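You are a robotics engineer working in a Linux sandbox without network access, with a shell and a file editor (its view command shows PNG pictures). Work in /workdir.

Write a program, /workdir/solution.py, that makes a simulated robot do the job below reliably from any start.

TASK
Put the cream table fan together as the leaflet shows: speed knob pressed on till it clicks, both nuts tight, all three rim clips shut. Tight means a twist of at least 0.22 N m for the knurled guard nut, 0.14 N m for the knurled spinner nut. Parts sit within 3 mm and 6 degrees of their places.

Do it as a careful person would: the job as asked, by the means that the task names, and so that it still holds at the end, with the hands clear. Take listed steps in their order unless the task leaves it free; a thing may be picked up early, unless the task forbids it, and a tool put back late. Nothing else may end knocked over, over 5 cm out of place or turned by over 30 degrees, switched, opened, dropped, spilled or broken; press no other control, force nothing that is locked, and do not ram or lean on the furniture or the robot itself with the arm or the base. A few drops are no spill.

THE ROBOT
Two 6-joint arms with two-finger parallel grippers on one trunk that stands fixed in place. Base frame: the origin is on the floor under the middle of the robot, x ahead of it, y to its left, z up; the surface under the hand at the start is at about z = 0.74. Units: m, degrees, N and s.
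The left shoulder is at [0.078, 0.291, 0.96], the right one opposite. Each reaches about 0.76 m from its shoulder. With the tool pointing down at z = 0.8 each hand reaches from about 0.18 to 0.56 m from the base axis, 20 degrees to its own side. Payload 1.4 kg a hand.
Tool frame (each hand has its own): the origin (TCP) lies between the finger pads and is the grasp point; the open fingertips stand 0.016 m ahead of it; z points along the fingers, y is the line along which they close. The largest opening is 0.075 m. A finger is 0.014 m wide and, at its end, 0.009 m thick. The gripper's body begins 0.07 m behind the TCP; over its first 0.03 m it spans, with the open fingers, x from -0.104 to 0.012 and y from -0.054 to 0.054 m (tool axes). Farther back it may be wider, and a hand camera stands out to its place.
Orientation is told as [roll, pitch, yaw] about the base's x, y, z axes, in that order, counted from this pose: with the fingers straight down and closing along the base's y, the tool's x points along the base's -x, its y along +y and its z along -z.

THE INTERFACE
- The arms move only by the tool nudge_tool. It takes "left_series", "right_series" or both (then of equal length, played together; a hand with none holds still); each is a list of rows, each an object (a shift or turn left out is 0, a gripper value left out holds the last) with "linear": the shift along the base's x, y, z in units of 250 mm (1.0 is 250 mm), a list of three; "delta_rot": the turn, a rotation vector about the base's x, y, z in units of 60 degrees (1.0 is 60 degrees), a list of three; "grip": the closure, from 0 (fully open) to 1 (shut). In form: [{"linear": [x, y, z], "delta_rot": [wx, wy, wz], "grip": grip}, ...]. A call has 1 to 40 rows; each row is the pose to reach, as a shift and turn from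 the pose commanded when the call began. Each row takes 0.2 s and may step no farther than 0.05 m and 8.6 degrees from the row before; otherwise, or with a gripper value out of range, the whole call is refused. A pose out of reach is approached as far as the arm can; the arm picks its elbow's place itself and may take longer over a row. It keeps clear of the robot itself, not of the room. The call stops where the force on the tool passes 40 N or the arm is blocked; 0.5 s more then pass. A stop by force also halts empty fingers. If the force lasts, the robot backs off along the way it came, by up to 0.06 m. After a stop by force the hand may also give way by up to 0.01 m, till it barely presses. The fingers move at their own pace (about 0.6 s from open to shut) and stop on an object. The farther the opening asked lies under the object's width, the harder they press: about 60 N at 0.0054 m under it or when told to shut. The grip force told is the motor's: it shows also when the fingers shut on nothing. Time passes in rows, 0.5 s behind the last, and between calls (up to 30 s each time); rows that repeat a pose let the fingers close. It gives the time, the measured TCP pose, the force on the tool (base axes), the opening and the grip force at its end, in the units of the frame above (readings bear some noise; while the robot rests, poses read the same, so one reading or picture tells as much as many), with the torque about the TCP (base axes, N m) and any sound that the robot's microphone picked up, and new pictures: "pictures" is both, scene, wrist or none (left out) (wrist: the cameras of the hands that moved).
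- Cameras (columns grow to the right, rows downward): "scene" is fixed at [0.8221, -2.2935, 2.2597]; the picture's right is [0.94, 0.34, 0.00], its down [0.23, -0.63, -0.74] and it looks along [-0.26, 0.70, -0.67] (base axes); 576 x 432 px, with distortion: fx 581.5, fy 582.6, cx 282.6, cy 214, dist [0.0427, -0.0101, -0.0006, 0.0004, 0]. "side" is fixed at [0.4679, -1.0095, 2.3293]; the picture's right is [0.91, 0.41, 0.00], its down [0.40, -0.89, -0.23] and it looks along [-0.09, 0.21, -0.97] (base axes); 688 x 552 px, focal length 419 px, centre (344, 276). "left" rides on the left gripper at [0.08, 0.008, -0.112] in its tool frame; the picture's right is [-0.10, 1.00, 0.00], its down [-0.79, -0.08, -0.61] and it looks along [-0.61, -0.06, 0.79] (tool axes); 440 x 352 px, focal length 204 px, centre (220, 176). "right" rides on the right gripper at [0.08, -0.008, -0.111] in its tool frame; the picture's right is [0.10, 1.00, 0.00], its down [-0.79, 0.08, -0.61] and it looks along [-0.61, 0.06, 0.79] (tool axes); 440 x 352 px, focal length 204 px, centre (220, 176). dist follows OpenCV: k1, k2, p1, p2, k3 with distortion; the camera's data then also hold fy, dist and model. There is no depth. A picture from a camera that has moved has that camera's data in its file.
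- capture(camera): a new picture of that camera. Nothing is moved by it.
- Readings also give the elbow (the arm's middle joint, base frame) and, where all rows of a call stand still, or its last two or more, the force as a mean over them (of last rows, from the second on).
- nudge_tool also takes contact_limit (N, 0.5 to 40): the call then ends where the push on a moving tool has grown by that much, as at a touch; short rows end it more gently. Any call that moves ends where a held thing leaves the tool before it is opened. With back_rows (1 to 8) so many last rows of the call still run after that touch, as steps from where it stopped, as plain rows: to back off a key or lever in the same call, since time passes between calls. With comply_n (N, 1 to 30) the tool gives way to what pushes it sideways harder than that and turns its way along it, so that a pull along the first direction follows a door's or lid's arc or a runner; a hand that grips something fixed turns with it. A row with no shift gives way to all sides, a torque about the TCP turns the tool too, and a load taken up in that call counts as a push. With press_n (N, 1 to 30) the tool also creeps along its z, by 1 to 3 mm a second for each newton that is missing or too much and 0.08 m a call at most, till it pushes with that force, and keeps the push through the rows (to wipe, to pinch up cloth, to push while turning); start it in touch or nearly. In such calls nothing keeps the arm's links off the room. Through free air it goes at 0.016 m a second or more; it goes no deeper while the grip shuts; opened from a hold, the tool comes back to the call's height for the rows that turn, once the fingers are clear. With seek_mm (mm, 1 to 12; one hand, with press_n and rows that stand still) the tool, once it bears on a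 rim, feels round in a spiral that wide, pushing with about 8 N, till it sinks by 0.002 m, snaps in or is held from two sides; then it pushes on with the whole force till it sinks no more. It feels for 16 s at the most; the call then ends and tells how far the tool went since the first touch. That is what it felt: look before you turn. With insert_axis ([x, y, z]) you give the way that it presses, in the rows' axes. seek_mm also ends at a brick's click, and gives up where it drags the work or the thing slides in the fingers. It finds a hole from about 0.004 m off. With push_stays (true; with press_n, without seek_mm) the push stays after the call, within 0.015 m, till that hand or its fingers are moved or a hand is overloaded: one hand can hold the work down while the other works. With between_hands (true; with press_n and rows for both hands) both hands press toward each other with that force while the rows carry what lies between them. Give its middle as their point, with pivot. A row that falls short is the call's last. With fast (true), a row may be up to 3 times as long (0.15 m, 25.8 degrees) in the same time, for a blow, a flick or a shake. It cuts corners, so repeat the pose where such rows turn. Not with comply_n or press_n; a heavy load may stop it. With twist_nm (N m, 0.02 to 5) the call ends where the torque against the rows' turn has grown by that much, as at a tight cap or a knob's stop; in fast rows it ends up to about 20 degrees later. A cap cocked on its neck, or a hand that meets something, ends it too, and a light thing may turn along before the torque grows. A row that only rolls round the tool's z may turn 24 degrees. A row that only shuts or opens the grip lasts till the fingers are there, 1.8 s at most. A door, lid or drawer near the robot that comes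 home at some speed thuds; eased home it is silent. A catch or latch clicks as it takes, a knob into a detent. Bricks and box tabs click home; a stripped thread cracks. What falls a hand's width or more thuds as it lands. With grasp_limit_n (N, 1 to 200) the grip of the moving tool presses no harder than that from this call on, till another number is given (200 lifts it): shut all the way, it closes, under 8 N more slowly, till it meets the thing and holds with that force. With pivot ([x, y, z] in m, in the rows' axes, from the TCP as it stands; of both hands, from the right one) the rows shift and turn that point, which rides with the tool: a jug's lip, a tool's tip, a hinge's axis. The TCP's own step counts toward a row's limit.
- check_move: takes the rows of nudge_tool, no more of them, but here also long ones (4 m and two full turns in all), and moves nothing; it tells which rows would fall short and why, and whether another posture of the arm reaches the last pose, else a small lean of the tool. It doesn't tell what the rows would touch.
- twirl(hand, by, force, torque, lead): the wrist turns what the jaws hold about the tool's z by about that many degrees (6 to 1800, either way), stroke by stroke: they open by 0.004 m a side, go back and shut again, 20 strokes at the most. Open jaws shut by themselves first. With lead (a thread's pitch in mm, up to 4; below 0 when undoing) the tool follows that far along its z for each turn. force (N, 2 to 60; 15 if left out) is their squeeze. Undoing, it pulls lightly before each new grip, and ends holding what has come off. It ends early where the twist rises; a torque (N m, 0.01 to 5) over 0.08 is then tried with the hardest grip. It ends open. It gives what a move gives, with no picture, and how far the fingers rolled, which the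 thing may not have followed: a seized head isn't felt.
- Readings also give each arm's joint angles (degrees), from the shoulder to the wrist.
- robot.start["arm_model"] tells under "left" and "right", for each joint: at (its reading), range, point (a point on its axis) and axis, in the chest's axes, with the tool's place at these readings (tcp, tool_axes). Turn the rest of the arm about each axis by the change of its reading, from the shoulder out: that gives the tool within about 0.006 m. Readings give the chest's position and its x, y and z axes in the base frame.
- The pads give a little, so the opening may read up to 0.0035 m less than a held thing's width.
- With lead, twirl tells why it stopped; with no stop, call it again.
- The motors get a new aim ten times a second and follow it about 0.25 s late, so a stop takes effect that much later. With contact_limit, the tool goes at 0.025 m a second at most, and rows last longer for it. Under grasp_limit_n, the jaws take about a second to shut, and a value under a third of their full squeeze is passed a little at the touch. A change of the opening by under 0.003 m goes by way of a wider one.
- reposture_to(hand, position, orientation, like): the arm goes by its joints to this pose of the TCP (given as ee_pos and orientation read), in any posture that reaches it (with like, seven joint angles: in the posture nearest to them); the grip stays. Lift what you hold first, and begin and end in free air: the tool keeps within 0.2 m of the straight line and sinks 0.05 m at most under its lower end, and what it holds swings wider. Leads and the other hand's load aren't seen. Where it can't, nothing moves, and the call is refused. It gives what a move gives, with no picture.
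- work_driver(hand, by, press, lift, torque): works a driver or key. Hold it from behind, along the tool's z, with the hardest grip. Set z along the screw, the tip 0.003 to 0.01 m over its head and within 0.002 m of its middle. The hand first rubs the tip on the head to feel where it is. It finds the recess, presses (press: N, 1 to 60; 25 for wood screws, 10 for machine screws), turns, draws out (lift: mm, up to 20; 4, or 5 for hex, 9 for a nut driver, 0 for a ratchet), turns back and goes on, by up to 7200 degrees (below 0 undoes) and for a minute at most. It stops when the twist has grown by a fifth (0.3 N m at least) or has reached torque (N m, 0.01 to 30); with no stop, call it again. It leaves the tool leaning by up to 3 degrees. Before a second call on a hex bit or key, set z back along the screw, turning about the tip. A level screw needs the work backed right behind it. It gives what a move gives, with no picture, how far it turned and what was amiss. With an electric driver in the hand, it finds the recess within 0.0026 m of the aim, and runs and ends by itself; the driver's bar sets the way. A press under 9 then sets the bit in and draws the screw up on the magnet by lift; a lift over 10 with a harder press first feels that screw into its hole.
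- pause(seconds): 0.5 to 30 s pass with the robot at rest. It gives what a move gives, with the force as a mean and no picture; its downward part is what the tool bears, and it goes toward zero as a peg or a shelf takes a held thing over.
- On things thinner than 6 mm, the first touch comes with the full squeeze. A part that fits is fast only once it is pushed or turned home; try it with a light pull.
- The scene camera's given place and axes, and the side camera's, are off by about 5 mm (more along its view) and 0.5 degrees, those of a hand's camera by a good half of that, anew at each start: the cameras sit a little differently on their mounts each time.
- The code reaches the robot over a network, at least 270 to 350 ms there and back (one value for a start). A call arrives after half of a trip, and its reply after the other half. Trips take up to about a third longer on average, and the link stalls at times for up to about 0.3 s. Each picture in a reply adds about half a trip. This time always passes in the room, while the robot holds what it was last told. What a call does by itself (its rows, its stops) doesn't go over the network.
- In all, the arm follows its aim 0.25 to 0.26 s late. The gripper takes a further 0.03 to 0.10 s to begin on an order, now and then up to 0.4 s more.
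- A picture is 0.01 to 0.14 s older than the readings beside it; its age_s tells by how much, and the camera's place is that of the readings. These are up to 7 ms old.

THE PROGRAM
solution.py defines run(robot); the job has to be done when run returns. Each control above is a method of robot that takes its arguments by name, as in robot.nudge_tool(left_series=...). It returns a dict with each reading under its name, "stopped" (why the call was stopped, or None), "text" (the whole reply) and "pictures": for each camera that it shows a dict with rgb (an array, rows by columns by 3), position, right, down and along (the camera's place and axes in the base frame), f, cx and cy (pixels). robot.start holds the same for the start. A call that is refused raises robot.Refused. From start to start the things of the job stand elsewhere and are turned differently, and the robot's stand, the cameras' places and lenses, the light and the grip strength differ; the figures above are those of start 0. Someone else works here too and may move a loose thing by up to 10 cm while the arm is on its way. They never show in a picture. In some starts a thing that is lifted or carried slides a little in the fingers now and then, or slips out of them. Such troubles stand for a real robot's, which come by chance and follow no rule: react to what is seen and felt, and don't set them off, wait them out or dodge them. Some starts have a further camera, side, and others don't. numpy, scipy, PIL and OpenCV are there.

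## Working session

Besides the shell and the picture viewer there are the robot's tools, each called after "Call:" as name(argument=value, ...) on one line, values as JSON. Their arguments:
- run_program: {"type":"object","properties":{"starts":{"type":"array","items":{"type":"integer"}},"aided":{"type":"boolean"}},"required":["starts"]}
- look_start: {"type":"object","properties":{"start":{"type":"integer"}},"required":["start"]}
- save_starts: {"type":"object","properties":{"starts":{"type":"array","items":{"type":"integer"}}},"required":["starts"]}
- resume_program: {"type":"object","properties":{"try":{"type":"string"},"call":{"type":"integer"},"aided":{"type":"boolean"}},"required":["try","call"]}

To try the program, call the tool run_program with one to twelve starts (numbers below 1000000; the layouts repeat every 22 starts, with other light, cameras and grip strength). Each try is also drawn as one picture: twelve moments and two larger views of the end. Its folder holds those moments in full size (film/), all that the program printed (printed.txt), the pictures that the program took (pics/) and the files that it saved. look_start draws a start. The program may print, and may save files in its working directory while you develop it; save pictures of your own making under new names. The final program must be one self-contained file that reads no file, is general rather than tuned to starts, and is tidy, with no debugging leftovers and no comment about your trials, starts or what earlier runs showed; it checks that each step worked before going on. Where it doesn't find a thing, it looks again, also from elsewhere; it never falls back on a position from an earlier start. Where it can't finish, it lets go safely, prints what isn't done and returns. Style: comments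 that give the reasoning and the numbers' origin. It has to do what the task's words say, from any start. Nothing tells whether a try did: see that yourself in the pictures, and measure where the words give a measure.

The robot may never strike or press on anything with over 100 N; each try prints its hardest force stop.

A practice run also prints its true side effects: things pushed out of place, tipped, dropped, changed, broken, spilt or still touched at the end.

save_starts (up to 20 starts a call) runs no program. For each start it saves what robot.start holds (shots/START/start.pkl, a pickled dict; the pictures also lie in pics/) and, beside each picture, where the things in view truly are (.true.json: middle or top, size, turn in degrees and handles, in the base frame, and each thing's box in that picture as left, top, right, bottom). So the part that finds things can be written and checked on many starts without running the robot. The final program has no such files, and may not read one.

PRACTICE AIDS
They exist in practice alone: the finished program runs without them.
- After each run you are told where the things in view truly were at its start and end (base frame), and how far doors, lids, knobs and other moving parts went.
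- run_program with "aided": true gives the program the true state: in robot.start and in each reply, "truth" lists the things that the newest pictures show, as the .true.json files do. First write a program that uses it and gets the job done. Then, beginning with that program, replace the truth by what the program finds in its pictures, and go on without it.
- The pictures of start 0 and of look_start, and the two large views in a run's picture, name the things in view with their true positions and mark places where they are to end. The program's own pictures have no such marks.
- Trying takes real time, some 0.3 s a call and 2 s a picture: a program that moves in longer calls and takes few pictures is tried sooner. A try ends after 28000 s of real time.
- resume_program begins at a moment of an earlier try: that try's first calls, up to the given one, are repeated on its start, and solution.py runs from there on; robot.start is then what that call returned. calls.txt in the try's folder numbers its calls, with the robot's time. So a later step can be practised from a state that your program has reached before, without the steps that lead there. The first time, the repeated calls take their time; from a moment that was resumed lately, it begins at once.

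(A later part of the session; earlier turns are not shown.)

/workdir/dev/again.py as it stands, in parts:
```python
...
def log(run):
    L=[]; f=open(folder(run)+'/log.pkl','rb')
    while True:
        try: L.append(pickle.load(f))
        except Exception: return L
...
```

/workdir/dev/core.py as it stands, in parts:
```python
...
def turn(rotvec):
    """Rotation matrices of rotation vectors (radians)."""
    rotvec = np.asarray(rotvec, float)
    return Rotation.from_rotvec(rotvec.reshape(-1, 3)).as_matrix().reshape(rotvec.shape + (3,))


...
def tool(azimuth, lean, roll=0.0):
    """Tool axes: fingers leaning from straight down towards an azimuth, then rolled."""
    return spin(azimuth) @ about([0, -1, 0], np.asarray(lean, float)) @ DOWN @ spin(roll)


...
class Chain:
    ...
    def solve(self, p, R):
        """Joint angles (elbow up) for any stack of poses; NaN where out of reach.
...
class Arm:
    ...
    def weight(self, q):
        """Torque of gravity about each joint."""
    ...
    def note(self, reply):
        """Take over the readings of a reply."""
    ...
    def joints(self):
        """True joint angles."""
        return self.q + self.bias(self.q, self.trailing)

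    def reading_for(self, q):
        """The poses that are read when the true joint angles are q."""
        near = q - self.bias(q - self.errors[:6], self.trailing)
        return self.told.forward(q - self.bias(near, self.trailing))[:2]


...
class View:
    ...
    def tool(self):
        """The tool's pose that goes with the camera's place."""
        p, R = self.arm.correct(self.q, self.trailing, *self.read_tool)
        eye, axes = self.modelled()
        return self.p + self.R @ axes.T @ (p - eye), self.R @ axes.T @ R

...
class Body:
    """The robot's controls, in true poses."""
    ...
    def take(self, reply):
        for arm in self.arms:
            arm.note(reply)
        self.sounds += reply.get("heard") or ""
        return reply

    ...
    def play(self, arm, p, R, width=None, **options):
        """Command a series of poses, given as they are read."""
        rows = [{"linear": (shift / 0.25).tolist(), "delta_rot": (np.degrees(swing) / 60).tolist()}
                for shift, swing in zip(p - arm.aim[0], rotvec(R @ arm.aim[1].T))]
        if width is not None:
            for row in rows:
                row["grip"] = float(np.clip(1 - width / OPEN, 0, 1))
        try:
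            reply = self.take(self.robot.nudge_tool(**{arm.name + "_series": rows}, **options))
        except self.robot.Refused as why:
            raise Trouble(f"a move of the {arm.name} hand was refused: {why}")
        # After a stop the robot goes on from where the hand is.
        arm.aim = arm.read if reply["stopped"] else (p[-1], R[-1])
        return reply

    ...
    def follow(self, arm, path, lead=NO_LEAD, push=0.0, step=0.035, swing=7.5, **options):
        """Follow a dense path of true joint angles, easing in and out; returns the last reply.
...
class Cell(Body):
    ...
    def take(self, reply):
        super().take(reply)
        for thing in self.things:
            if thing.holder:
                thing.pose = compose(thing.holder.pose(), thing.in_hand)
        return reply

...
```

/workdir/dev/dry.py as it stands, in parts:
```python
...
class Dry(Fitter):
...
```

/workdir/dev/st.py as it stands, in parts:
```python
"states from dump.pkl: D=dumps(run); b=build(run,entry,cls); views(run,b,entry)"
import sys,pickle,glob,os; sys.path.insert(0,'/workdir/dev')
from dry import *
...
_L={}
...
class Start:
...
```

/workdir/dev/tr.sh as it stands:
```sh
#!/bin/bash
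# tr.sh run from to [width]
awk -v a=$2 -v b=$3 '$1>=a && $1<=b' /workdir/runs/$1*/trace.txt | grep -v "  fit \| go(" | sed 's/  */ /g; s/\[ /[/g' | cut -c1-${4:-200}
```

Call:
run_program(starts=[131], aided=true)

```text
start 131: the program ran to its end; ended at 180 s after 153 calls; force stops 0; side effects: none; picture: runs/036_start131/film.png
truly, at the start (base frame, m): cream table fan middle [0.506, -0.032, 0.841], turned 138.0 degrees; rear guard middle [0.583, -0.212, 0.757], turned -45.0 degrees; blue propeller middle [0.731, -0.108, 0.753], turned 43.0 degrees; front guard middle [0.304, 0.08, 0.768], turned -36.0 degrees; speed knob middle [0.423, 0.303, 0.749], turned 68.0 degrees; knurled guard nut middle [0.508, 0.162, 0.747], turned -115.0 degrees; knurled spinner nut middle [0.43, 0.214, 0.749], turned 138.0 degrees; back rim clip middle [0.365, 0.163, 0.748], turned to 110.0 degrees (shut 0.0, open 110.0); red plug middle [0.288, 0.285, 0.746], turned -45.0 degrees; red test lead middle [0.181, 0.207, 0.742]; left rim clip middle [0.201, 0.09, 0.748], turned to 110.0 degrees (shut 0.0, open 110.0); red plug middle [0.26, 0.314, 0.746], turned -45.0 degrees; yellow plug middle [0.232, 0.342, 0.746], turned -45.0 degrees; yellow test lead middle [0.124, 0.263, 0.742]; right rim clip middle [0.346, -0.015, 0.748], turned to 110.0 degrees (shut 0.0, open 110.0); yellow plug middle [0.203, 0.37, 0.746], turned -45.0 degrees
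truly, at the end (base frame, m): cream table fan middle [0.506, -0.032, 0.841], turned 138.0 degrees; rear guard middle [0.583, -0.212, 0.757], turned -45.0 degrees; blue propeller middle [0.731, -0.108, 0.753], turned 43.0 degrees; front guard middle [0.304, 0.08, 0.768], turned -36.0 degrees; speed knob middle [0.423, 0.303, 0.749], turned 68.0 degrees; knurled guard nut middle [0.508, 0.162, 0.747], turned -115.0 degrees; knurled spinner nut middle [0.43, 0.214, 0.749], turned 138.0 degrees; back rim clip middle [0.365, 0.163, 0.748], turned to 110.0 degrees (shut 0.0, open 110.0); red plug middle [0.288, 0.285, 0.746], turned -45.0 degrees; red test lead middle [0.181, 0.207, 0.742]; left rim clip middle [0.201, 0.09, 0.748], turned to 110.0 degrees (shut 0.0, open 110.0); red plug middle [0.26, 0.314, 0.746], turned -45.0 degrees; yellow plug middle [0.232, 0.342, 0.746], turned -45.0 degrees; yellow test lead middle [0.124, 0.263, 0.742]; yellow plug middle [0.203, 0.37, 0.746], turned -45.0 degrees; right rim clip middle [0.346, -0.015, 0.748], turned to 110.0 degrees (shut 0.0, open 110.0)
truly, parts that move: back rim clip turns from 0 (shut) to 110 (open) degrees: 110 at the start, 110 to 110 on the way, 110 at the end; left rim clip turns from 0 (shut) to 110 (open) degrees: 110 at the start, 110 to 110 on the way, 110 at the end; right rim clip turns from 0 (shut) to 110 (open) degrees: 110 at the start, 110 to 110 on the way, 110 at the end
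8] 0.035 28.7 stopped in row 18 (right hand): the arm was blocked; the commanded pose is now the measured one [0. 0. 0.] [9.6, 57.6, 0.0, 46.5, 12.0, 98.7, 7.7] [ 740.9 -205.9  939.4]
far [ 1.5 -0.8 -0.7 -0.6 -0.5 -0.4 -0.4 -0.3 -0.3 -0.2 -0.1  0. ] clock 35.9 lag [1.5 0.4 9.8] None [-2.3, -0.5, -0.8]
near [0.] clock 44.1 lag [ 2.4  1.8 12.7] None [-0.1, 0.0, 0.5]
[10, 58, 44, 15, 99, 8] 0.02 50.8 None [-3.  -1.4 -6.2] [9.7, 56.8, 0.0, 45.0, 13.9, 98.8, 8.0] [ 739.6 -204.   954.1]
far [-2.8 -0.5 -0.4 -0.4 -0.3 -0.3 -0.2 -0.2 -0.1 -0.1  0.   0. ] clock 58.0 lag [-1.2 -1.1 -0.1] None [-4.3, -1.0, -0.8]
near [0.] clock 66.3 lag [ 0.5 -0.9 -1. ] None [1.3, -0.1, 1.0]
[10, 58, 44, 15, 99, 8] 0.01 79.2 None [-0.9 -1.6  4.2] [9.7, 56.6, 0.0, 43.9, 14.1, 98.8, 7.8] [ 742.1 -204.2  964.4]
far [0.3 0.3 0.2 0.2 0.2 0.2 0.1 0.1 0.1 0.1 0.1 0. ] clock 86.2 lag [-1.  -1.4  3.8] None [-0.1, 0.1, 0.3]
near [0.] clock 94.5 lag [ 1.  -0.4 -0. ] None [0.9, 0.8, 0.4]
[10, 66, 28, 26, 96, 8] 0.035 99.4 stopped in row 18 (right hand): the arm was blocked; the commanded pose is now the measured one [0. 0. 0.] [9.5, 61.8, 0.0, 30.8, 21.1, 95.5, 7.7] [ 752.5 -195.7  981.4]
far [76.  70.9 54.7 39.9 25.7  1.1 15.7  0.2 -0.2 -0.1  0.   0. ] clock 106.9 lag [ -28.5   -5.6 -105.3] None [4.6, 1.1, -0.6]
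near [0.] clock 115.4 lag [ 5.2  1.2 28.6] None [0.1, 0.6, -0.5]
[10, 66, 28, 26, 96, 8] 0.02 122.9 stopped in row 30 (right hand): the arm was blocked; the commanded pose is now the measured one [0. 0. 0.] [9.5, 63.0, 0.0, 36.3, 23.8, 95.7, 8.0] [ 732.4 -198.9  916.9]
far [38.5 28.5 15.5 -8.1 -0.5  1.7  0.1 -0.1 -0.1 -0.1  0.   0. ] clock 130.4 lag [-30.7  -4.6 -93. ] None [5.6, 0.3, -0.6]
near [0.] clock 138.8 lag [ 4.4  1.5 20.3] None [1.2, 0.2, -0.2]
[10, 50, 55, 15, 96, 8] 0.035 143.1 None [ -3.5  -2.9 -10.3] [9.6, 49.5, 0.0, 55.2, 14.9, 95.6, 8.2] [ 709.2 -201.9  956.3]
far [-7.1 -0.1 -0.1 -0.1  0.   0.   0.   0.   0.   0.   0.   0. ] clock 150.1 lag [ 0.  -2.7 -1.5] None [-0.8, -0.2, -0.7]
0.03 0.03 151.7 None [-1.7 -2.1 -1.4]
   [-0.2 -0.2 -0.1 -0.1  0.   0. ] clock 155.7 lag [-1.5 -2.1  0.4] None [-4.2, -0.2, -2.2]
-0.03 0.03 157.4 None [ 0.7 -0.9  0.8]
   [0.2 0.1 0.1 0.1 0.  0. ] clock 161.4 lag [ 0.6 -0.8  0.3] None [3.7, 0.2, 0.6]
0.03 0.008 163.4 None [-1.  -0.8  5.1]
   [0. 0. 0. 0. 0. 0.] clock 167.5 lag [-0.9 -0.9  5.1] None [-2.0, -0.6, -0.3]
-0.03 0.008 169.5 None [-1.5 -0.8 -9.5]
   [-0.1 -0.1  0.   0.   0.   0. ] clock 173.8 lag [-1.5 -0.8 -9.4] None [0.9, 1.1, 0.3]
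```

```bash
cd /workdir; export OMP_NUM_THREADS=1 OPENBLAS_NUM_THREADS=1; cp dev/core.py solution.py; cat >> solution.py <<'E'

import time
def run(robot):
    np.set_printoptions(linewidth=220,suppress=True,precision=1)
    b=Body(robot)
    for arm in (b.right,b.left):
        h=arm.name; s=arm.side
        near=np.array([0.28,0.38*s,1.04]),tool(15*s,22)
        b.follow(arm,np.linspace(arm.joints(),arm.solve(*near),30),step=0.02)
        for q in ([-10*s,40,60,20,96,0],[-10*s,50,48,22,96,0],[-10*s,56,38,26,96,0],[-10*s,62,30,28,96,0],[-10*s,66,24,30,96,0]):
            q=np.radians(q)
            r=b.follow(arm,np.linspace(arm.joints(),q,30),step=0.012,swing=3)
            cmd=arm.told.solve(*arm.reading_for(q))
            print(h[0],np.degrees(cmd[1:4]),'err',np.degrees(arm.q-cmd)[1:4],r[h+'_wrist_force'],arm.weight(q)[1:3],(r['stopped'] or '')[-70:-40])
            if r['stopped']:
                for _ in range(5):
                    r=b.take(robot.pause(seconds=0.5)); print('   ',np.degrees(arm.q-cmd)[1:4],r[h+'_wrist_force'],r[h+'_torque'])
                arm.aim=arm.read; break
        b.follow(arm,np.linspace(arm.joints(),arm.solve(*near),30),step=0.02)
E
```

```text
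(no output)
```

Call:
run_program(starts=[131,128,31], aided=true)

```text
start 131: the program ran to its end; ended at 58 s after 21 calls; force stops 2, the hardest at 42 N; side effects: none; picture: runs/037_start131/film.png
truly, at the start (base frame, m): cream table fan middle [0.506, -0.032, 0.841], turned 138.0 degrees; rear guard middle [0.583, -0.212, 0.757], turned -45.0 degrees; blue propeller middle [0.731, -0.108, 0.753], turned 43.0 degrees; front guard middle [0.304, 0.08, 0.768], turned -36.0 degrees; speed knob middle [0.423, 0.303, 0.749], turned 68.0 degrees; knurled guard nut middle [0.508, 0.162, 0.747], turned -115.0 degrees; knurled spinner nut middle [0.43, 0.214, 0.749], turned 138.0 degrees; back rim clip middle [0.365, 0.163, 0.748], turned to 110.0 degrees (shut 0.0, open 110.0); red plug middle [0.288, 0.285, 0.746], turned -45.0 degrees; red test lead middle [0.181, 0.207, 0.742]; left rim clip middle [0.201, 0.09, 0.748], turned to 110.0 degrees (shut 0.0, open 110.0); red plug middle [0.26, 0.314, 0.746], turned -45.0 degrees; yellow plug middle [0.232, 0.342, 0.746], turned -45.0 degrees; yellow test lead middle [0.124, 0.263, 0.742]; right rim clip middle [0.346, -0.015, 0.748], turned to 110.0 degrees (shut 0.0, open 110.0); yellow plug middle [0.203, 0.37, 0.746], turned -45.0 degrees
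truly, at the end (base frame, m): cream table fan middle [0.506, -0.032, 0.841], turned 138.0 degrees; rear guard middle [0.583, -0.212, 0.757], turned -45.0 degrees; blue propeller middle [0.731, -0.108, 0.753], turned 43.0 degrees; front guard middle [0.304, 0.08, 0.768], turned -36.0 degrees; speed knob middle [0.423, 0.303, 0.749], turned 68.0 degrees; knurled guard nut middle [0.508, 0.162, 0.747], turned -115.0 degrees; knurled spinner nut middle [0.43, 0.214, 0.749], turned 138.0 degrees; yellow plug middle [0.232, 0.342, 0.746], turned -45.0 degrees; red plug middle [0.26, 0.314, 0.746], turned -45.0 degrees; yellow plug middle [0.203, 0.37, 0.746], turned -45.0 degrees; red plug middle [0.288, 0.285, 0.746], turned -45.0 degrees; yellow test lead middle [0.124, 0.263, 0.742]; red test lead middle [0.181, 0.207, 0.742]; back rim clip middle [0.365, 0.163, 0.748], turned to 110.0 degrees (shut 0.0, open 110.0); left rim clip middle [0.201, 0.09, 0.748], turned to 110.0 degrees (shut 0.0, open 110.0)
truly, parts that move: back rim clip turns from 0 (shut) to 110 (open) degrees: 110 at the start, 110 to 110 on the way, 110 at the end; left rim clip turns from 0 (shut) to 110 (open) degrees: 110 at the start, 110 to 110 on the way, 110 at the end; right rim clip turns from 0 (shut) to 110 (open) degrees: 110 at the start, 110 to 110 on the way, 110 at the end
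r [39.5 59.2 19.4] err [-0.3 -0.2  0.3] [-1.0, -0.6, -0.5] [11.  6.] 
r [49.4 47.2 21.4] err [-0.1  1.2 -0.3] [-4.7, -0.6, -2.8] [12.   5.9] 
r [55.4 37.2 25.4] err [-2.6  2.  -2.4] [-3.5, 0.0, -0.8] [12.4  5.9] 
r [61.4 29.2 27.4] err [ 0.5 10.1 -1. ] [-1.0, -0.4, -1.6] [12.8  5.9] s are from after the stop); th
    [ 1.2 10.  -0.9] [6.0, 1.2, 0.5] [-0.02, 0.02, -0.01]
    [ 1.2  9.9 -0.9] [6.5, 1.4, -0.6] [0.0, 0.04, 0.02]
    [ 1.1 10.  -0.9] [6.9, 1.6, 0.7] [0.02, 0.02, -0.01]
    [ 1.1 10.  -0.9] [6.5, 1.5, 0.1] [-0.01, 0.05, 0.0]
    [ 1.1 10.1 -1. ] [6.0, 1.7, 0.6] [0.0, 0.05, -0.02]
l [39.5 59.2 19.4] err [-3.8  0.2 10.1] [-22.1, -7.9, 2.3] [11.  6.] 
l [49.4 47.2 21.4] err [-10.    5.   18.2] [0.4, -0.9, 0.7] [12.   5.9] s are from after the stop); th
    [-9.9  4.8 16. ] [-0.9, -0.2, 0.1] [-0.01, 0.04, 0.04]
    [-10.1   5.1  15.8] [-1.1, -1.6, -1.1] [-0.01, 0.04, 0.02]
    [-10.    5.   15.9] [-1.3, -1.1, -1.4] [-0.03, 0.04, 0.01]
    [-10.    4.9  15.9] [-2.2, -0.6, -0.3] [0.03, 0.07, 0.02]
    [-10.    4.9  15.9] [-1.8, -1.2, 0.0] [-0.01, 0.02, 0.01]

start 128: the program ran to its end; ended at 51 s after 17 calls; force stops 1, the hardest at 45 N; side effects: none; picture: runs/037_start128/film.png
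truly, at the start (base frame, m): cream table fan middle [0.514, -0.169, 0.841], turned -41.0 degrees; rear guard middle [0.653, -0.283, 0.757], turned -45.0 degrees; blue propeller middle [0.762, -0.122, 0.753], turned 5.0 degrees; front guard middle [0.379, -0.024, 0.768], turned -39.0 degrees; speed knob middle [0.612, 0.017, 0.749], turned 176.0 degrees; knurled guard nut middle [0.534, 0.145, 0.747], turned 175.0 degrees; knurled spinner nut middle [0.532, 0.036, 0.749], turned 40.0 degrees; red plug middle [0.217, 0.356, 0.746], turned -45.0 degrees; black plug middle [0.189, 0.384, 0.746], turned -45.0 degrees; red plug middle [0.246, 0.328, 0.746], turned -45.0 degrees; yellow plug middle [0.274, 0.299, 0.746], turned -45.0 degrees; yellow plug middle [0.302, 0.271, 0.746], turned -45.0 degrees; red plug middle [0.104, 0.469, 0.746], turned -45.0 degrees; red plug middle [0.331, 0.243, 0.746], turned -45.0 degrees; yellow plug middle [0.076, 0.497, 0.746], turned -45.0 degrees; red plug middle [0.359, 0.214, 0.746], turned -45.0 degrees
truly, at the end (base frame, m): cream table fan middle [0.514, -0.169, 0.841], turned -41.0 degrees; rear guard middle [0.653, -0.283, 0.757], turned -45.0 degrees; blue propeller middle [0.762, -0.122, 0.753], turned 5.0 degrees; front guard middle [0.379, -0.024, 0.768], turned -39.0 degrees; speed knob middle [0.612, 0.017, 0.749], turned 176.0 degrees; knurled guard nut middle [0.534, 0.145, 0.747], turned 175.0 degrees; knurled spinner nut middle [0.532, 0.036, 0.749], turned 40.0 degrees; red plug middle [0.246, 0.328, 0.746], turned -45.0 degrees; red plug middle [0.217, 0.356, 0.746], turned -45.0 degrees; yellow plug middle [0.274, 0.299, 0.746], turned -45.0 degrees; black plug middle [0.189, 0.384, 0.746], turned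 -45.0 degrees; yellow plug middle [0.302, 0.271, 0.746], turned -45.0 degrees; red plug middle [0.331, 0.243, 0.746], turned -45.0 degrees; red plug middle [0.359, 0.214, 0.746], turned -45.0 degrees; red plug middle [0.104, 0.469, 0.746], turned -45.0 degrees; red test lead middle [0.139, 0.249, 0.742]
truly, parts that move: right rim clip turns from 0 (shut) to 110 (open) degrees: 110 at the start, 110 to 110 on the way, 110 at the end
r [39.4 59.2 19.4] err [-0.5  0.4  0.3] [-0.6, -0.5, -1.1] [11.  6.] 
r [49.4 47.2 21.4] err [-0.  -0.8  0.5] [3.6, 0.3, 0.9] [12.  6.] 
r [55.4 37.2 25.4] err [-0.4  0.4 -0.3] [-1.5, -1.3, -1.0] [12.4  5.9] 
r [61.4 29.2 27.4] err [-1.1  1.2 -0.7] [4.7, 0.3, 1.4] [12.8  5.9] 
r [65.3 23.3 29.4] err [-0.8  1.7 -0.5] [-3.9, -0.8, -0.4] [13.   5.8] 
l [39.4 59.2 19.4] err [-4.6  1.4  9.2] [-21.6, -8.0, 2.3] [11.  6.] 
l [49.4 47.2 21.4] err [-9.3  3.9 20.4] [1.0, -1.2, 0.9] [12.  6.] s are from after the stop); th
    [-9.3  3.9 17.5] [-1.7, -0.9, -1.0] [-0.01, 0.03, 0.04]
    [-9.4  4.2 17.3] [-1.3, -1.0, -0.8] [-0.02, 0.04, 0.06]
    [-9.4  4.1 17.3] [-1.3, -1.3, -0.8] [-0.04, 0.05, 0.04]
    [-9.4  4.  17.4] [-1.3, -1.6, -0.2] [-0.03, 0.0, 0.06]
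    [-9.3  4.  17.4] [-3.0, -0.9, -0.4] [0.03, -0.11, 0.12]

start 31: the program ran to its end; ended at 50 s after 17 calls; force stops 1, the hardest at 41 N; side effects: none; picture: runs/037_start31/film.png
truly, at the start (base frame, m): cream table fan middle [0.472, -0.11, 0.841], turned -48.0 degrees; rear guard middle [0.616, -0.252, 0.757], turned -47.0 degrees; blue propeller middle [0.736, -0.099, 0.753], turned 19.0 degrees; front guard middle [0.354, 0.04, 0.768], turned -37.0 degrees; speed knob middle [0.641, 0.082, 0.749], turned -30.0 degrees; knurled guard nut middle [0.471, 0.143, 0.747], turned -168.0 degrees; knurled spinner nut middle [0.509, 0.221, 0.749], turned -82.0 degrees; red plug middle [0.182, 0.391, 0.746], turned -45.0 degrees; red plug middle [0.21, 0.363, 0.746], turned -45.0 degrees; black plug middle [0.154, 0.42, 0.746], turned -45.0 degrees; yellow plug middle [0.239, 0.335, 0.746], turned -45.0 degrees; yellow plug middle [0.267, 0.306, 0.746], turned -45.0 degrees; red plug middle [0.295, 0.278, 0.746], turned -45.0 degrees; red plug middle [0.324, 0.25, 0.746], turned -45.0 degrees; red test lead middle [0.104, 0.284, 0.742]; yellow test lead middle [0.16, 0.228, 0.742]
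truly, at the end (base frame, m): cream table fan middle [0.472, -0.11, 0.841], turned -48.0 degrees; rear guard middle [0.616, -0.252, 0.757], turned -47.0 degrees; blue propeller middle [0.736, -0.099, 0.753], turned 19.0 degrees; front guard middle [0.354, 0.04, 0.768], turned -37.0 degrees; speed knob middle [0.641, 0.082, 0.749], turned -30.0 degrees; knurled guard nut middle [0.471, 0.143, 0.747], turned -168.0 degrees; knurled spinner nut middle [0.509, 0.221, 0.749], turned -82.0 degrees; yellow plug middle [0.239, 0.335, 0.746], turned -45.0 degrees; red plug middle [0.21, 0.363, 0.746], turned -45.0 degrees; yellow plug middle [0.267, 0.306, 0.746], turned -45.0 degrees; red plug middle [0.182, 0.391, 0.746], turned -45.0 degrees; red plug middle [0.295, 0.278, 0.746], turned -45.0 degrees; black plug middle [0.154, 0.42, 0.746], turned -45.0 degrees; red plug middle [0.324, 0.25, 0.746], turned -45.0 degrees; yellow test lead middle [0.16, 0.228, 0.742]; red test lead middle [0.104, 0.284, 0.742]
r [39.5 59.2 19.4] err [-0.5  0.9 -0.2] [-0.7, -0.4, -1.2] [11.  6.] 
r [49.4 47.2 21.4] err [-0.5  0.4 -0.2] [-1.8, -0.3, -0.6] [12.  6.] 
r [55.4 37.2 25.4] err [-0.4  0.5 -0.3] [-7.2, -1.2, -2.3] [12.4  5.9] 
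r [61.4 29.2 27.4] err [-0.7  0.9 -0.4] [0.0, -0.3, 1.0] [12.8  5.9] 
r [65.4 23.2 29.4] err [-0.7  0.8 -0.2] [-1.5, -0.1, 0.6] [13.   5.8] 
l [39.5 59.2 19.4] err [-3.7 -0.  10.3] [-23.5, -7.4, 4.0] [11.  6.] 
l [49.4 47.2 21.4] err [-9.8  4.4 18.3] [0.9, 0.0, 1.3] [12.  6.] s are from after the stop); th
    [-9.8  4.4 16. ] [-0.9, -1.4, -0.6] [-0.02, 0.04, 0.05]
    [-9.9  4.6 15.8] [-0.5, -1.1, -1.4] [-0.02, 0.05, 0.04]
    [-9.9  4.5 15.9] [-2.4, -0.2, -1.0] [-0.04, 0.07, 0.04]
    [-9.8  4.4 15.9] [-0.7, -0.2, -0.1] [-0.02, 0.04, 0.04]
    [-9.8  4.4 15.9] [-0.6, -0.8, -0.5] [0.0, 0.06, 0.08]
```

```bash
cd /workdir; export OMP_NUM_THREADS=1 OPENBLAS_NUM_THREADS=1; cat > /tmp/a6.py <<'E'
import sys; sys.path.insert(0,'/workdir/dev')
from st import *
np.set_printoptions(linewidth=200,suppress=True,precision=1)
import glob,os
for f in sorted(glob.glob('/workdir/runs/03[124]_*')):
    run=os.path.basename(f)
    try: L=log(run)
    except Exception as e: print(run,e); continue
    b=Dry(Start(run)); out=[]
    for arm in b.arms:
        h=arm.name; arm.note(L[0][2]); aim=arm.read; tab=[]
        for n,(name,kw,r) in enumerate(L):
            if name!='nudge_tool' or h+'_series' not in kw: continue
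            rows=kw[h+'_series']
            P=aim[0]+0.25*np.array([x['linear'] for x in rows]); R=turn(np.radians(60*np.array([x['delta_rot'] for x in rows])))@aim[1]
            aim=P[-1],R[-1]; arm.note(r); q=np.degrees(arm.told.solve(P,R))
            tab.append((np.nanmin(q[:,2]) if np.isfinite(q[:,2]).any() else 0,q[-1,2],np.degrees(arm.q[2])-q[-1,2]))
            s=r['stopped'] or ''
            if 'blocked' in s or 'limit' in s: out.append('   %s %d min %.0f end %s got %s %s'%(h[0],n,tab[-1][0],q[-1,1:4],np.degrees(arm.q[1:4]),s[s.index('):')+2:][:50]))
            if r['stopped']: aim=arm.read
        t=np.array(tab); far=t[t[:,1]<48]
        out.insert(0,'%s min %.0f n<48 %d n<35 %d n<28 %d rms %.1f'%(h[0],t[:,0].min(),len(far),(t[:,1]<35).sum(),(t[:,1]<28).sum(),np.sqrt((far[:,2]**2).mean()) if len(far) else 0))
    print(run,out[1],'|',out[0])
    for o in out[2:]: print(o)
    _L.clear() if '_L' in dir() else 0
E
python3 /tmp/a6.py 2>&1 | cut -c1-170
```

```text
031_start101 l min 67 n<48 0 n<35 0 n<28 0 rms 0.0 | r min 67 n<48 0 n<35 0 n<28 0 rms 0.0
031_start102 l min 67 n<48 0 n<35 0 n<28 0 rms 0.0 | r min 67 n<48 0 n<35 0 n<28 0 rms 0.0
031_start103 l min 67 n<48 0 n<35 0 n<28 0 rms 0.0 | r min 67 n<48 0 n<35 0 n<28 0 rms 0.0
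031_start104 l min 67 n<48 0 n<35 0 n<28 0 rms 0.0 | r min 67 n<48 0 n<35 0 n<28 0 rms 0.0
031_start105 l min 67 n<48 0 n<35 0 n<28 0 rms 0.0 | r min 67 n<48 0 n<35 0 n<28 0 rms 0.0
031_start106 l min 67 n<48 0 n<35 0 n<28 0 rms 0.0 | r min 67 n<48 0 n<35 0 n<28 0 rms 0.0
031_start107 l min 67 n<48 0 n<35 0 n<28 0 rms 0.0 | r min 67 n<48 0 n<35 0 n<28 0 rms 0.0
031_start108 l min 67 n<48 0 n<35 0 n<28 0 rms 0.0 | r min 67 n<48 0 n<35 0 n<28 0 rms 0.0
031_start109 l min 67 n<48 0 n<35 0 n<28 0 rms 0.0 | r min 67 n<48 0 n<35 0 n<28 0 rms 0.0
031_start86 l min 67 n<48 0 n<35 0 n<28 0 rms 0.0 | r min 67 n<48 0 n<35 0 n<28 0 rms 0.0
031_start87 l min 67 n<48 0 n<35 0 n<28 0 rms 0.0 | r min 67 n<48 0 n<35 0 n<28 0 rms 0.0
031_start98 l min 67 n<48 0 n<35 0 n<28 0 rms 0.0 | r min 67 n<48 0 n<35 0 n<28 0 rms 0.0
032_start114 l min 29 n<48 62 n<35 7 n<28 0 rms 3.8 | r min 23 n<48 29 n<35 13 n<28 6 rms 2.0
032_start120 l min 26 n<48 111 n<35 19 n<28 5 rms 5.0 | r min 24 n<48 30 n<35 9 n<28 2 rms 1.5
032_start121 l min 28 n<48 13 n<35 5 n<28 1 rms 2.5 | r min 25 n<48 51 n<35 6 n<28 3 rms 1.2
032_start123 l min 24 n<48 33 n<35 16 n<28 7 rms 1.2 | r min 32 n<48 37 n<35 4 n<28 0 rms 1.6
032_start124 l min 25 n<48 30 n<35 7 n<28 4 rms 0.9 | r min 25 n<48 21 n<35 6 n<28 2 rms 1.1
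032_start125 l min 23 n<48 66 n<35 6 n<28 2 rms 4.8 | r min 25 n<48 33 n<35 9 n<28 6 rms 3.3
032_start126 l min 29 n<48 64 n<35 3 n<28 0 rms 3.3 | r min 24 n<48 22 n<35 6 n<28 2 rms 1.3
032_start127 l min 25 n<48 22 n<35 2 n<28 0 rms 1.5 | r min 24 n<48 43 n<35 12 n<28 4 rms 0.9
032_start128 l min 39 n<48 1 n<35 0 n<28 0 rms 0.0 | r min 34 n<48 16 n<35 2 n<28 0 rms 0.8
032_start129 l min 23 n<48 89 n<35 12 n<28 5 rms 4.2 | r min 26 n<48 12 n<35 7 n<28 2 rms 1.3
032_start130 l min 29 n<48 32 n<35 9 n<28 0 rms 1.2 | r min 27 n<48 43 n<35 5 n<28 3 rms 1.0
032_start131 l min 21 n<48 9 n<35 6 n<28 5 rms 2.3 | r min 25 n<48 10 n<35 1 n<28 0 rms 2.8
   r 408 min 37 end [-16.4 102.1  62.2] got [-15.5  98.8  65.7]  the arm was blocked; the commanded pose is now th
   r 419 min 41 end [63.5 40.9 35.8] got [63.9 43.4 33. ]  the arm was blocked; the commanded pose is now th
034_start1 l min 33 n<48 3 n<35 1 n<28 0 rms 1.7 | r min 66 n<48 0 n<35 0 n<28 0 rms 0.0
034_start128 l min 15 n<48 27 n<35 19 n<28 8 rms 10.9 | r min 19 n<48 51 n<35 16 n<28 10 rms 1.3
   l 644 min 15 end [-16.4 104.4  69.3] got [51.7  0.4 89.7]  the arm was blocked; the commanded pose is now th
034_start131 l min 24 n<48 20 n<35 3 n<28 1 rms 1.4 | r min 18 n<48 16 n<35 8 n<28 2 rms 5.5
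   r 166 min 18 end [81.9 21.6 30.5] got [74.9 35.  24.3]  the force on the tool passed its limit at 40 N (t
   r 167 min 27 end [78.5 28.6 27.6] got [73.9 35.6 22.1]  the force on the tool passed its limit at 40 N (t
   r 402 min 44 end [66.7 44.1 13.9] got [67.5 46.6 16.3]  the arm was blocked; the commanded pose is now th
   r 406 min 44 end [66.7 44.1 13.9] got [68.6 41.4 13. ]  the arm was blocked (hand on something outside); 
   r 421 min 49 end [58.3 48.8 33.6] got [59.9 41.6 37.5]  the arm was blocked; the commanded pose is now th
   r 437 min 24 end [69.1 24.1 46.9] got [66.9 38.3 47.2]  the force on the tool passed its limit at 40 N (t
034_start134 l min 17 n<48 87 n<35 7 n<28 0 rms 2.4 | r min 24 n<48 11 n<35 7 n<28 4 rms 1.5
034_start135 l min 23 n<48 20 n<35 9 n<28 1 rms 0.8 | r min 26 n<48 34 n<35 5 n<28 1 rms 1.1
034_start137 l min 33 n<48 3 n<35 1 n<28 0 rms 1.7 | r min 66 n<48 0 n<35 0 n<28 0 rms 0.0
034_start138 l min 24 n<48 67 n<35 11 n<28 2 rms 2.3 | r min 24 n<48 24 n<35 7 n<28 4 rms 0.9
034_start139 l min 27 n<48 13 n<35 8 n<28 1 rms 3.1 | r min 30 n<48 33 n<35 5 n<28 0 rms 0.9
034_start140 l min 29 n<48 18 n<35 6 n<28 0 rms 1.0 | r min 28 n<48 39 n<35 6 n<28 1 rms 0.9
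034_start144 l min 29 n<48 9 n<35 2 n<28 0 rms 1.1 | r min 26 n<48 62 n<35 4 n<28 1 rms 1.2
034_start22 l min 25 n<48 70 n<35 5 n<28 2 rms 2.6 | r min 24 n<48 12 n<35 6 n<28 3 rms 2.2
034_start31 l min 24 n<48 26 n<35 11 n<28 4 rms 3.0 | r min 26 n<48 40 n<35 13 n<28 3 rms 1.3
```

```bash
cd /workdir; export OMP_NUM_THREADS=1 OPENBLAS_NUM_THREADS=1; python3 /tmp/a3.py 034_start128 632 650 left | cut -c1-330; dev/tr.sh 034_start128 630 650 130; python3 /tmp/a4.py 034_start128 636 650 left 300
```

```text
632 1675.1 elbow cmd [63.6 61.8 59.6 58.5 58.5] got [19.4, 62.0, 0.0, 58.1, -10.5, 27.8, -25.4] [-0.8, 1.5, 0.4] [-0.01, -0.02, 0.02] [0.298, 0.2147, 1.0827]
633 1678.0 elbow cmd [56.1 51.  44.7 40.9 40.9] got [16.2, 66.8, 0.0, 40.8, 4.0, 24.9, -27.8] [-6.1, 1.8, -0.1] [0.01, -0.05, 0.02] [0.3106, 0.2257, 1.0637]
634 1682.6 elbow cmd [39.8 37.7 35.6 33.5 31.4 31.5 31.8 32.  32.3 32.5 32.8 33.  33.3 32.4 31.2 30.  28.6 27.9 27.9] got [53.9, 54.1, 0.0, 24.5, 75.9, 119.4, 67.4] [-1.0, 1.8, -1.4] [0.0, -0.01, -0.04] [0.1978, 0.1112, 1.1148]
635 1684.1 elbow cmd [29.5 30.7 30.7] got [53.5, 54.4, 0.0, 26.8, 72.9, 119.4, 67.1] [0.2, -1.1, 0.5] [0.02, -0.02, 0.02] [0.2017, 0.111, 1.1113]
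637 1686.3 elbow cmd [26.7 23.7 23.7] got [54.4, 56.0, 0.0, 19.9, 78.5, 119.7, 68.0] [0.2, 0.7, 0.0] [0.0, 0.03, 0.02] [0.1998, 0.1066, 1.1081]
638 1688.5 elbow cmd [24.6 26.7 28.8 29.5 30.2 30.6 30.6] got [60.3, 70.0, 0.0, 6.3, 53.9, 133.3, 50.4] [0.6, -2.1, 0.4] [-0.06, -0.04, 0.02] [0.1923, 0.0674, 1.0511]
639 1690.0 elbow cmd [32.7 34.6 34.6] got [60.3, 72.7, 0.0, 5.6, 55.4, 133.3, 50.3] [3.5, -8.0, 2.9] [0.03, -0.04, 0.01] [0.1941, 0.0642, 1.0399]
641 1692.9 elbow cmd [31.2 21.6 21.9 21.5 21.5] got [62.1, 68.5, 0.0, 9.0, 57.7, 134.2, 52.2] [-0.1, 0.3, 0.0] [-0.01, 0.02, -0.03] [0.1847, 0.0658, 1.0581]
642 1696.8 elbow cmd [22.4 24.  25.7 27.4 28.3 29.3 30.3 31.3 32.3 33.3 34.8 36.9 39.  40.  40. ] got [31.7, 67.2, 0.0, 0.2, 68.9, 70.1, -51.4] [-2.1, 1.5, -0.8] [0.02, 0.01, 0.03] [0.2843, 0.1593, 1.0621]
644 1702.6 elbow cmd [ 25.7  20.2  14.9  18.3  23.9  29.5  35.1  40.9  46.6  52.5  58.4  64.3  70.3  76.4  82.6  88.7  95.  101.3 104.4 104.4] got [-13.5, 51.7, 0.0, 0.4, 89.7, 90.3, -7.1] [-1.7, -0.9, -2.2] [-0.01, 0.09, 0.0] [0.2825, 0.3531, 1.1214]
646 1706.1 elbow cmd [ 18.1  25.8  39.9  52.4  63.5  73.7  83.1  92.  100.4 104.4 104.4] got [-19.5, -16.4, 0.0, 104.1, 69.8, 88.9, -11.2] [0.5, 0.5, 0.3] [0.0, 0.02, 0.04] [0.0087, 0.2829, 1.2137]
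647 1711.1 elbow cmd [100.9  95.1  89.6  84.3  79.3  74.5  69.9  65.4  61.1  56.9  52.8  48.8  44.8  41.   37.2  33.4  29.8  27.9  27.9] got [53.8, 53.0, 0.0, 26.9, 74.2, 119.7, 67.3] [0.3, 0.0, 0.4] [0.03, 0.01, -0.02] [0.1985, 0.1157, 1.1186]
648 1712.5 elbow cmd [29.5 30.7 30.7] got [53.5, 53.3, 0.0, 28.9, 71.5, 119.7, 67.1] [-0.4, 1.0, 0.2] [0.0, 0.03, 0.03] [0.2002, 0.114, 1.1171]
650 1714.8 elbow cmd [27.5 25.  25. ] got [54.2, 53.9, 0.0, 24.6, 75.9, 119.9, 67.8] [-0.3, 0.3, 0.3] [-0.01, -0.02, 0.02] [0.1964, 0.1098, 1.1141]
 632 1675 clip_views()
 635 1684 watch(left,[0.441 -0.125 0.925],f) -> True 
 639 1690 watch(left,[0.57 -0.229 0.924],f) -> True 
 642 1697 watch(left,[0.595 -0.065 0.925],f) -> True 
 644 1703 !! left stopped in row 20 (left hand): the arm was blocked; the commanded pose is now the measured one | stops so far: 1
 644 1703 XX go the left hand was stopped in row 20 (left hand): the arm was blocked; the commanded pose is now the measured one
 644 1703 XX clip_views the left hand was stopped in row 20 (left hand): the arm was blocked; the commanded pose is now the measur
 644 1703 XX shut_clips the left hand was stopped in row 20 (left hand): the arm was blocked; the commanded pose is now the measur
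 645 1703 clear_hands()
 646 1706 !! left None | stops so far: 1 F [0.5, 0.5, 0.3] T [0.0, 0.02, 0.04]
 646 1706 shut_clips()
 646 1706 clip_views()
 647 1711 !! left None | stops so far: 1 F [0.3, 0.0, 0.4] T [0.03, 0.01, -0.02]
 648 1712 !! left None | stops so far: 1 F [-0.4, 1.0, 0.2] T [0.0, 0.03, 0.03]
 648 1712 watch(left,[0.441 -0.125 0.925],f) -> True 
 650 1715 !! left None | stops so far: 1 F [-0.3, 0.3, 0.3] T [-0.01, -0.02, 0.02]
637 1686.3 3 read [ 418.8 -119.7 1002.4] -aim [ 0.4 -0.   1.7] [ 0.1  0.  -0. ] F [0.2, 0.7, 0.0] 
638 1688.5 7 read [ 455.  -211.9 1004.7] -aim [ 2.5  0.4 -5.5] [1.  0.7 0.6] F [0.6, -2.1, 0.4] 
639 1690.0 3 read [ 453.6 -210.5  976.6] -aim [  1.2   2.2 -25.7] [4.  2.4 0.4] F [3.5, -8.0, 2.9] 
641 1692.9 5 read [ 433.  -210.6  994.6] -aim [ 1.3 -1.1 -4.2] [ 0.1  0.4 -0.3] F [-0.1, 0.3, 0.0] 
642 1696.8 15 read [ 569.3  -43.8 1017.5] -aim [ 1.2 -3.4 11. ] [0.6 0.2 0.6] F [-2.1, 1.5, -0.8] 
644 1702.6 20 read [ 542.5  422.2 1105.8] -aim [256.4  38.5  62.9] [  3.8 -15.1  -1.4] F [-1.7, -0.9, -2.2] stopped in row 20 (left hand): the arm was blocked; the commanded pose is now the measured one
646 1706.1 11 read [ 284.7  385.3 1044.3] -aim [-1.4  1.6  1.4] [0.2 0.1 0.3] F [0.5, 0.5, 0.3] 
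647 1711.1 19 read [ 423.  -116.7  998.9] -aim [ 0.3 -0.2 -0.2] [-0.   0.1 -0. ] F [0.3, 0.0, 0.4] 
648 1712.5 3 read [ 429.2 -119.3  988.9] -aim [-1.7 -1.1  2.3] [-0.1 -0.1  0.4] F [-0.4, 1.0, 0.2] 
650 1714.8 3 read [ 419.8 -117.8 1000.9] -aim [ 0.4  1.2 -0.6] [ 0.1  0.3 -0.1] F [-0.3, 0.3, 0.3] 
```

```bash
cd /workdir; for r in 034_start1 034_start31 034_start22 034_start128 034_start134 034_start135 034_start138 034_start139 034_start140 034_start144; do echo "$r: $(cat runs/$r/printed.txt | tr '\n' '|' | cut -c1-250)"; done; for r in 034_start1/ 034_start31/; do for n in $(grep "XX pick\|XX drag" runs/$r/trace.txt | awk '{print $1}'); do echo "== $r $n"; awk -v a=$((n-10)) -v b=$((n+1)) '$1>=a && $1<=b' runs/$r/trace.txt | grep -v " go(" | sed 's/  */ /g; s/\[ /[/g' | cut -c1-170 | grep -v "XX fe\|XX put\|XX fit"; done; done; cat dev/again.py | head -20
```

```text
034_start1: fit_propeller: the propeller is not where it was|The fan is put together.|calls 631 clock 1628.5 real 1981 cpu 102|
034_start31: fit_guard_nut: the fingers do not get round the guard nut|fit_propeller: the propeller is not where it was|The fan is put together.|calls 782 clock 2039.7 real 2371 cpu 117|
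034_start22: The fan is put together.|calls 615 clock 1683.5 real 2048 cpu 99|
034_start128: shut_clips: the left hand was stopped in row 20 (left hand): the arm was blocked; the commanded pose is now the measured one|The fan is put together.|calls 722 clock 1875.5 real 2113 cpu 94|
034_start134: The fan is put together.|calls 613 clock 1654.2 real 2008 cpu 102|
034_start135: The fan is put together.|calls 737 clock 1971.8 real 2273 cpu 140|
034_start138: The fan is put together.|calls 629 clock 1676.7 real 2030 cpu 100|
034_start139: The fan is put together.|calls 654 clock 1714.3 real 2007 cpu 93|
034_start140: The fan is put together.|calls 623 clock 1644.4 real 1996 cpu 96|
034_start144: The fan is put together.|calls 683 clock 1894.6 real 2174 cpu 105|
== 034_start1/ 322
 312 806 lean_on(left,4) -> {} p[607.1 1.6 763.1] F[0.7, 0.2, 4.2] 
 314 812 lean_on(left) -> {} p[573.8 -33.7 765.8] F[4.7, -0.9, -1.4] 
 316 814 fit propeller 1 s0.68 [5.2 -0.3 0.4] [0. -0. 2.]
 316 814 refit(propeller,(v),(0.006,0.006,0.001,0,0,4),(10,8,6,4,3,2,1.5)) -> True [632.6 -56.1 740.4] y45.6 t0.0 err[-4.4 -0.8 0.4] y0.0 tt0 
 316 814 put_on(propeller,[0. 0. 0.169],None,0.0495,0.0335)
 316 814 fetch(propeller,{},None)
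 316 814 pick(propeller,Plan(2.06 right row8 way1 turn10))
 319 823 grip(right,0.0636,30) -> {} w63.7 F0.1 
 322 830 fit propeller 1 s0.14 [1.5 1.7 0.9] [0. -0. -2.2]
 322 830 refit(propeller,(v),(0.004,0.004,0.001,0,0,3),(8,6,4,3,2,1.5)) -> False [632.6 -56.1 740.4] y45.6 t0.0 err[-4.4 -0.8 0.4] y0.0 tt0 
 322 830 XX confirm the propeller is not where it was
 322 830 XX pick the propeller is not where it was
 323 830 TRUTH propeller fresh [0.643, -0.045, 0.753] z [0.74, 0.766] yaw 41.0 tilt 0 from fan [140.9 134.2 13. ]
 323 830 clear_hands()
== 034_start31/ 154
 144 316 fit head 2 s0.67 [-1.1 -1.4 1. ] [0. -0. -0.2]
 144 316 fit head 2 s0.68 [-1.1 -1.4 1. ] [0. -0. -0.7]
 144 316 fit head 1 s0.85 [0. 0.1 -0.1] [0. -0. -0.]
 144 316 fit head 1 s0.67 [1.1 0.1 0.6] [0.2 -0. 0. ]
 144 316 fit head 2 s0.76 [0. 0. 0.] [0. -0. 0.]
 144 316 track_fan((v,v)) -> None [498.3 -90.8 740.9] y-49.3 t0.0 err[-0.2 -1.7 0.9] y-0.1 tt0 
 144 316 fit rear guard 2 s0.78 [1.9 0.8 -2.7] [-0. -0.1 -0.4]
 144 316 refit(rear guard,(v,v),(0.001,0.001,0.002,2,2,3),(6,4,3,2,1.5)) -> True [498.3 -90.8 890.3] y130.1 t0.3 err[-0.5 -1.1 0.3] y-0.8 tt0 | on fan [0. 0. 149.4] true 
 144 316 seated(rear guard,[0. 0. 0.149],(v,v),0) -> True 
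 144 316 fit_guard_nut()
 144 316 stroke_ease(guard nut,[0. 0. 0.151]) -> (100,{}) 
 144 316 fetch(guard nut,{},None)
 144 316 pick(guard nut,Plan(1.52 right row7 way7 turn60))
 146 323 grip(right,0.0682,30) -> {} w67.9 F0.1 
 149 330 fit guard nut 1 s0.89 [0.5 0.9 -0.2] [-0. 0. 0.]
 149 330 refit(guard nut,(v),(0.004,0.004,0.001,0,0,3),(8,6,4,3,2,1.5)) -> True [477.8 143.5 739.8] y-0.0 t0.0 err[1.4 0.1 -0.2] tt0 
 149 330 confirm(guard nut,(v)) -> None [477.8 143.5 739.8] y-0.0 t0.0 err[1.4 0.1 -0.2] tt0 
 151 333 fit guard nut 1 s0.93 [0.4 0.8 -0.4] [0. -0. 0.]
 151 333 refit(guard nut,(v),(0.002,0.002,0.001,0,0,3),(8,6,4,3,2,1.5)) -> True [478.2 144.2 739.4] y-0.0 t0.0 err[1.8 0.9 -0.6] tt0 
 151 333 confirm(guard nut,(v),0.002) -> None [478.2 144.2 739.4] y-0.0 t0.0 err[1.8 0.9 -0.6] tt0 
 154 343 settle(right,[0.476 0.139 0.76 ],.) -> 0.005156 
 154 343 XX pick the fingers do not get round the guard nut
 155 343 TRUTH guard nut fresh [0.471, 0.143, 0.747] z [0.74, 0.755] yaw -168.0 tilt 0 from fan [-190.2 135.3 7. ]
 155 343 clear_hands()
== 034_start31/ 320
 310 833 lean_on(right,4) -> {} p[496.7 -99.5 907.8] F[0.0, 1.2, 5.1] 
 311 838 !! right stopped in row 10 (right hand): the torque grew by the amount asked; the commanded pose is now the measured one | stopped in row 10 (right hand): the to
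 311 838 swing(right,50) -> stopped T[0.09, 0.03, 0.0] az69 
 312 839 lean_on(right) -> {} p[494.8 -98.9 908.4] F[0.6, 0.0, 0.1] 
 313 840 grip(right,0.0562) -> {} w56.9 F0.1 
 315 842 fit head 1 s0.82 [0.1 0.9 0.6] [0. -0. 0.2]
 315 842 track_fan((v)) -> None [498.5 -90.7 740.6] y-49.2 t0.0 err[-0. -1.6 0.6] y-0.1 tt0 
 315 842 fit guard nut 1 s0.86 [0.2 -0. 0.6] [0. -0.3 0. ]
 315 842 refit(guard nut,(v),(0.0005,0.0005,0.002,1,1,0)) -> True [498.7 -90.7 891.8] y0.0 t0.3 err[-0.2 -1. -0.2] tt0 | on fan [0.1 0.1 151.2] true [0.7 -0.2 152. ] y-44
 315 842 measure_nut(right,guard nut,[0. 0. 0.151]) -> 0.0005142 
 315 842 fit_propeller()
 315 842 plan_drag(f) -> Drag(2.08 right [-28. -48.5] [-55. -95.3 0. ]) cpu6
 315 842 drag(Drag(2.08 right [-28. -48.5] [-55. -95.3 0. ]))
 315 842 touch(right,.,propeller,[-0.028 -0.048 0.011],0.007,f)
 316 852 grip(right,0,30) -> {} w0.2 F0.2 
 320 862 fit propeller 1 s0.08 [-4.2 -0.6 -0.7] [-0. -0. 2.8]
 320 862 refit(propeller,(v),(0.004,0.004,0.001,0,0,3),(8,6,4,3,2,1.5)) -> False [736.3 -97.1 740. ] y25.3 t0.0 err[41.6 65.1 -0. ] y-0.5 tt0 
 320 862 XX confirm the propeller is not where it was
 320 862 XX touch the propeller is not where it was
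 320 862 XX drag the propeller is not where it was
 321 862 TRUTH propeller fresh [0.69, -0.162, 0.753] z [0.74, 0.766] yaw 20.0 tilt 0 from fan [183.7 100.5 13. ]
 321 862 clear_hands()
"offline replay of a traced run: M,b,L=again(run,upto) stops when call upto+1 is asked for; M is the module"
import sys,pickle,types,glob,io,os,numpy as np,cv2
sys.path.insert(0,'/workdir/dev')
def folder(run): return glob.glob(f'/workdir/runs/{run}*')[0]
def log(run):
    L=[]; f=open(folder(run)+'/log.pkl','rb')
    while True:
        try: L.append(pickle.load(f))
        except Exception: return L
class Stop(BaseException): pass
import functools
@functools.lru_cache(None)
def numbers(run): return sorted({os.path.basename(f).split('_')[0] for f in glob.glob(folder(run)+'/pics/*.png')},key=int)
def reply(run,L,k):
    r=dict(L[k][2]); n=r['pictures'] and numbers(run)[sum(bool(x[2]['pictures']) for x in L[:k])]
    r['pictures']={c:dict(p,rgb=cv2.imread(folder(run)+f'/pics/{n}_{c}.png')[...,::-1].copy()) for c,p in r['pictures'].items() if c in('left','right')}
    return r
class Replay:
    class Refused(Exception): pass
    def __init__(s,run,L,upto): s.run,s.L,s.upto,s.k=run,L,upto,0; s.start=reply(run,L,0)
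```

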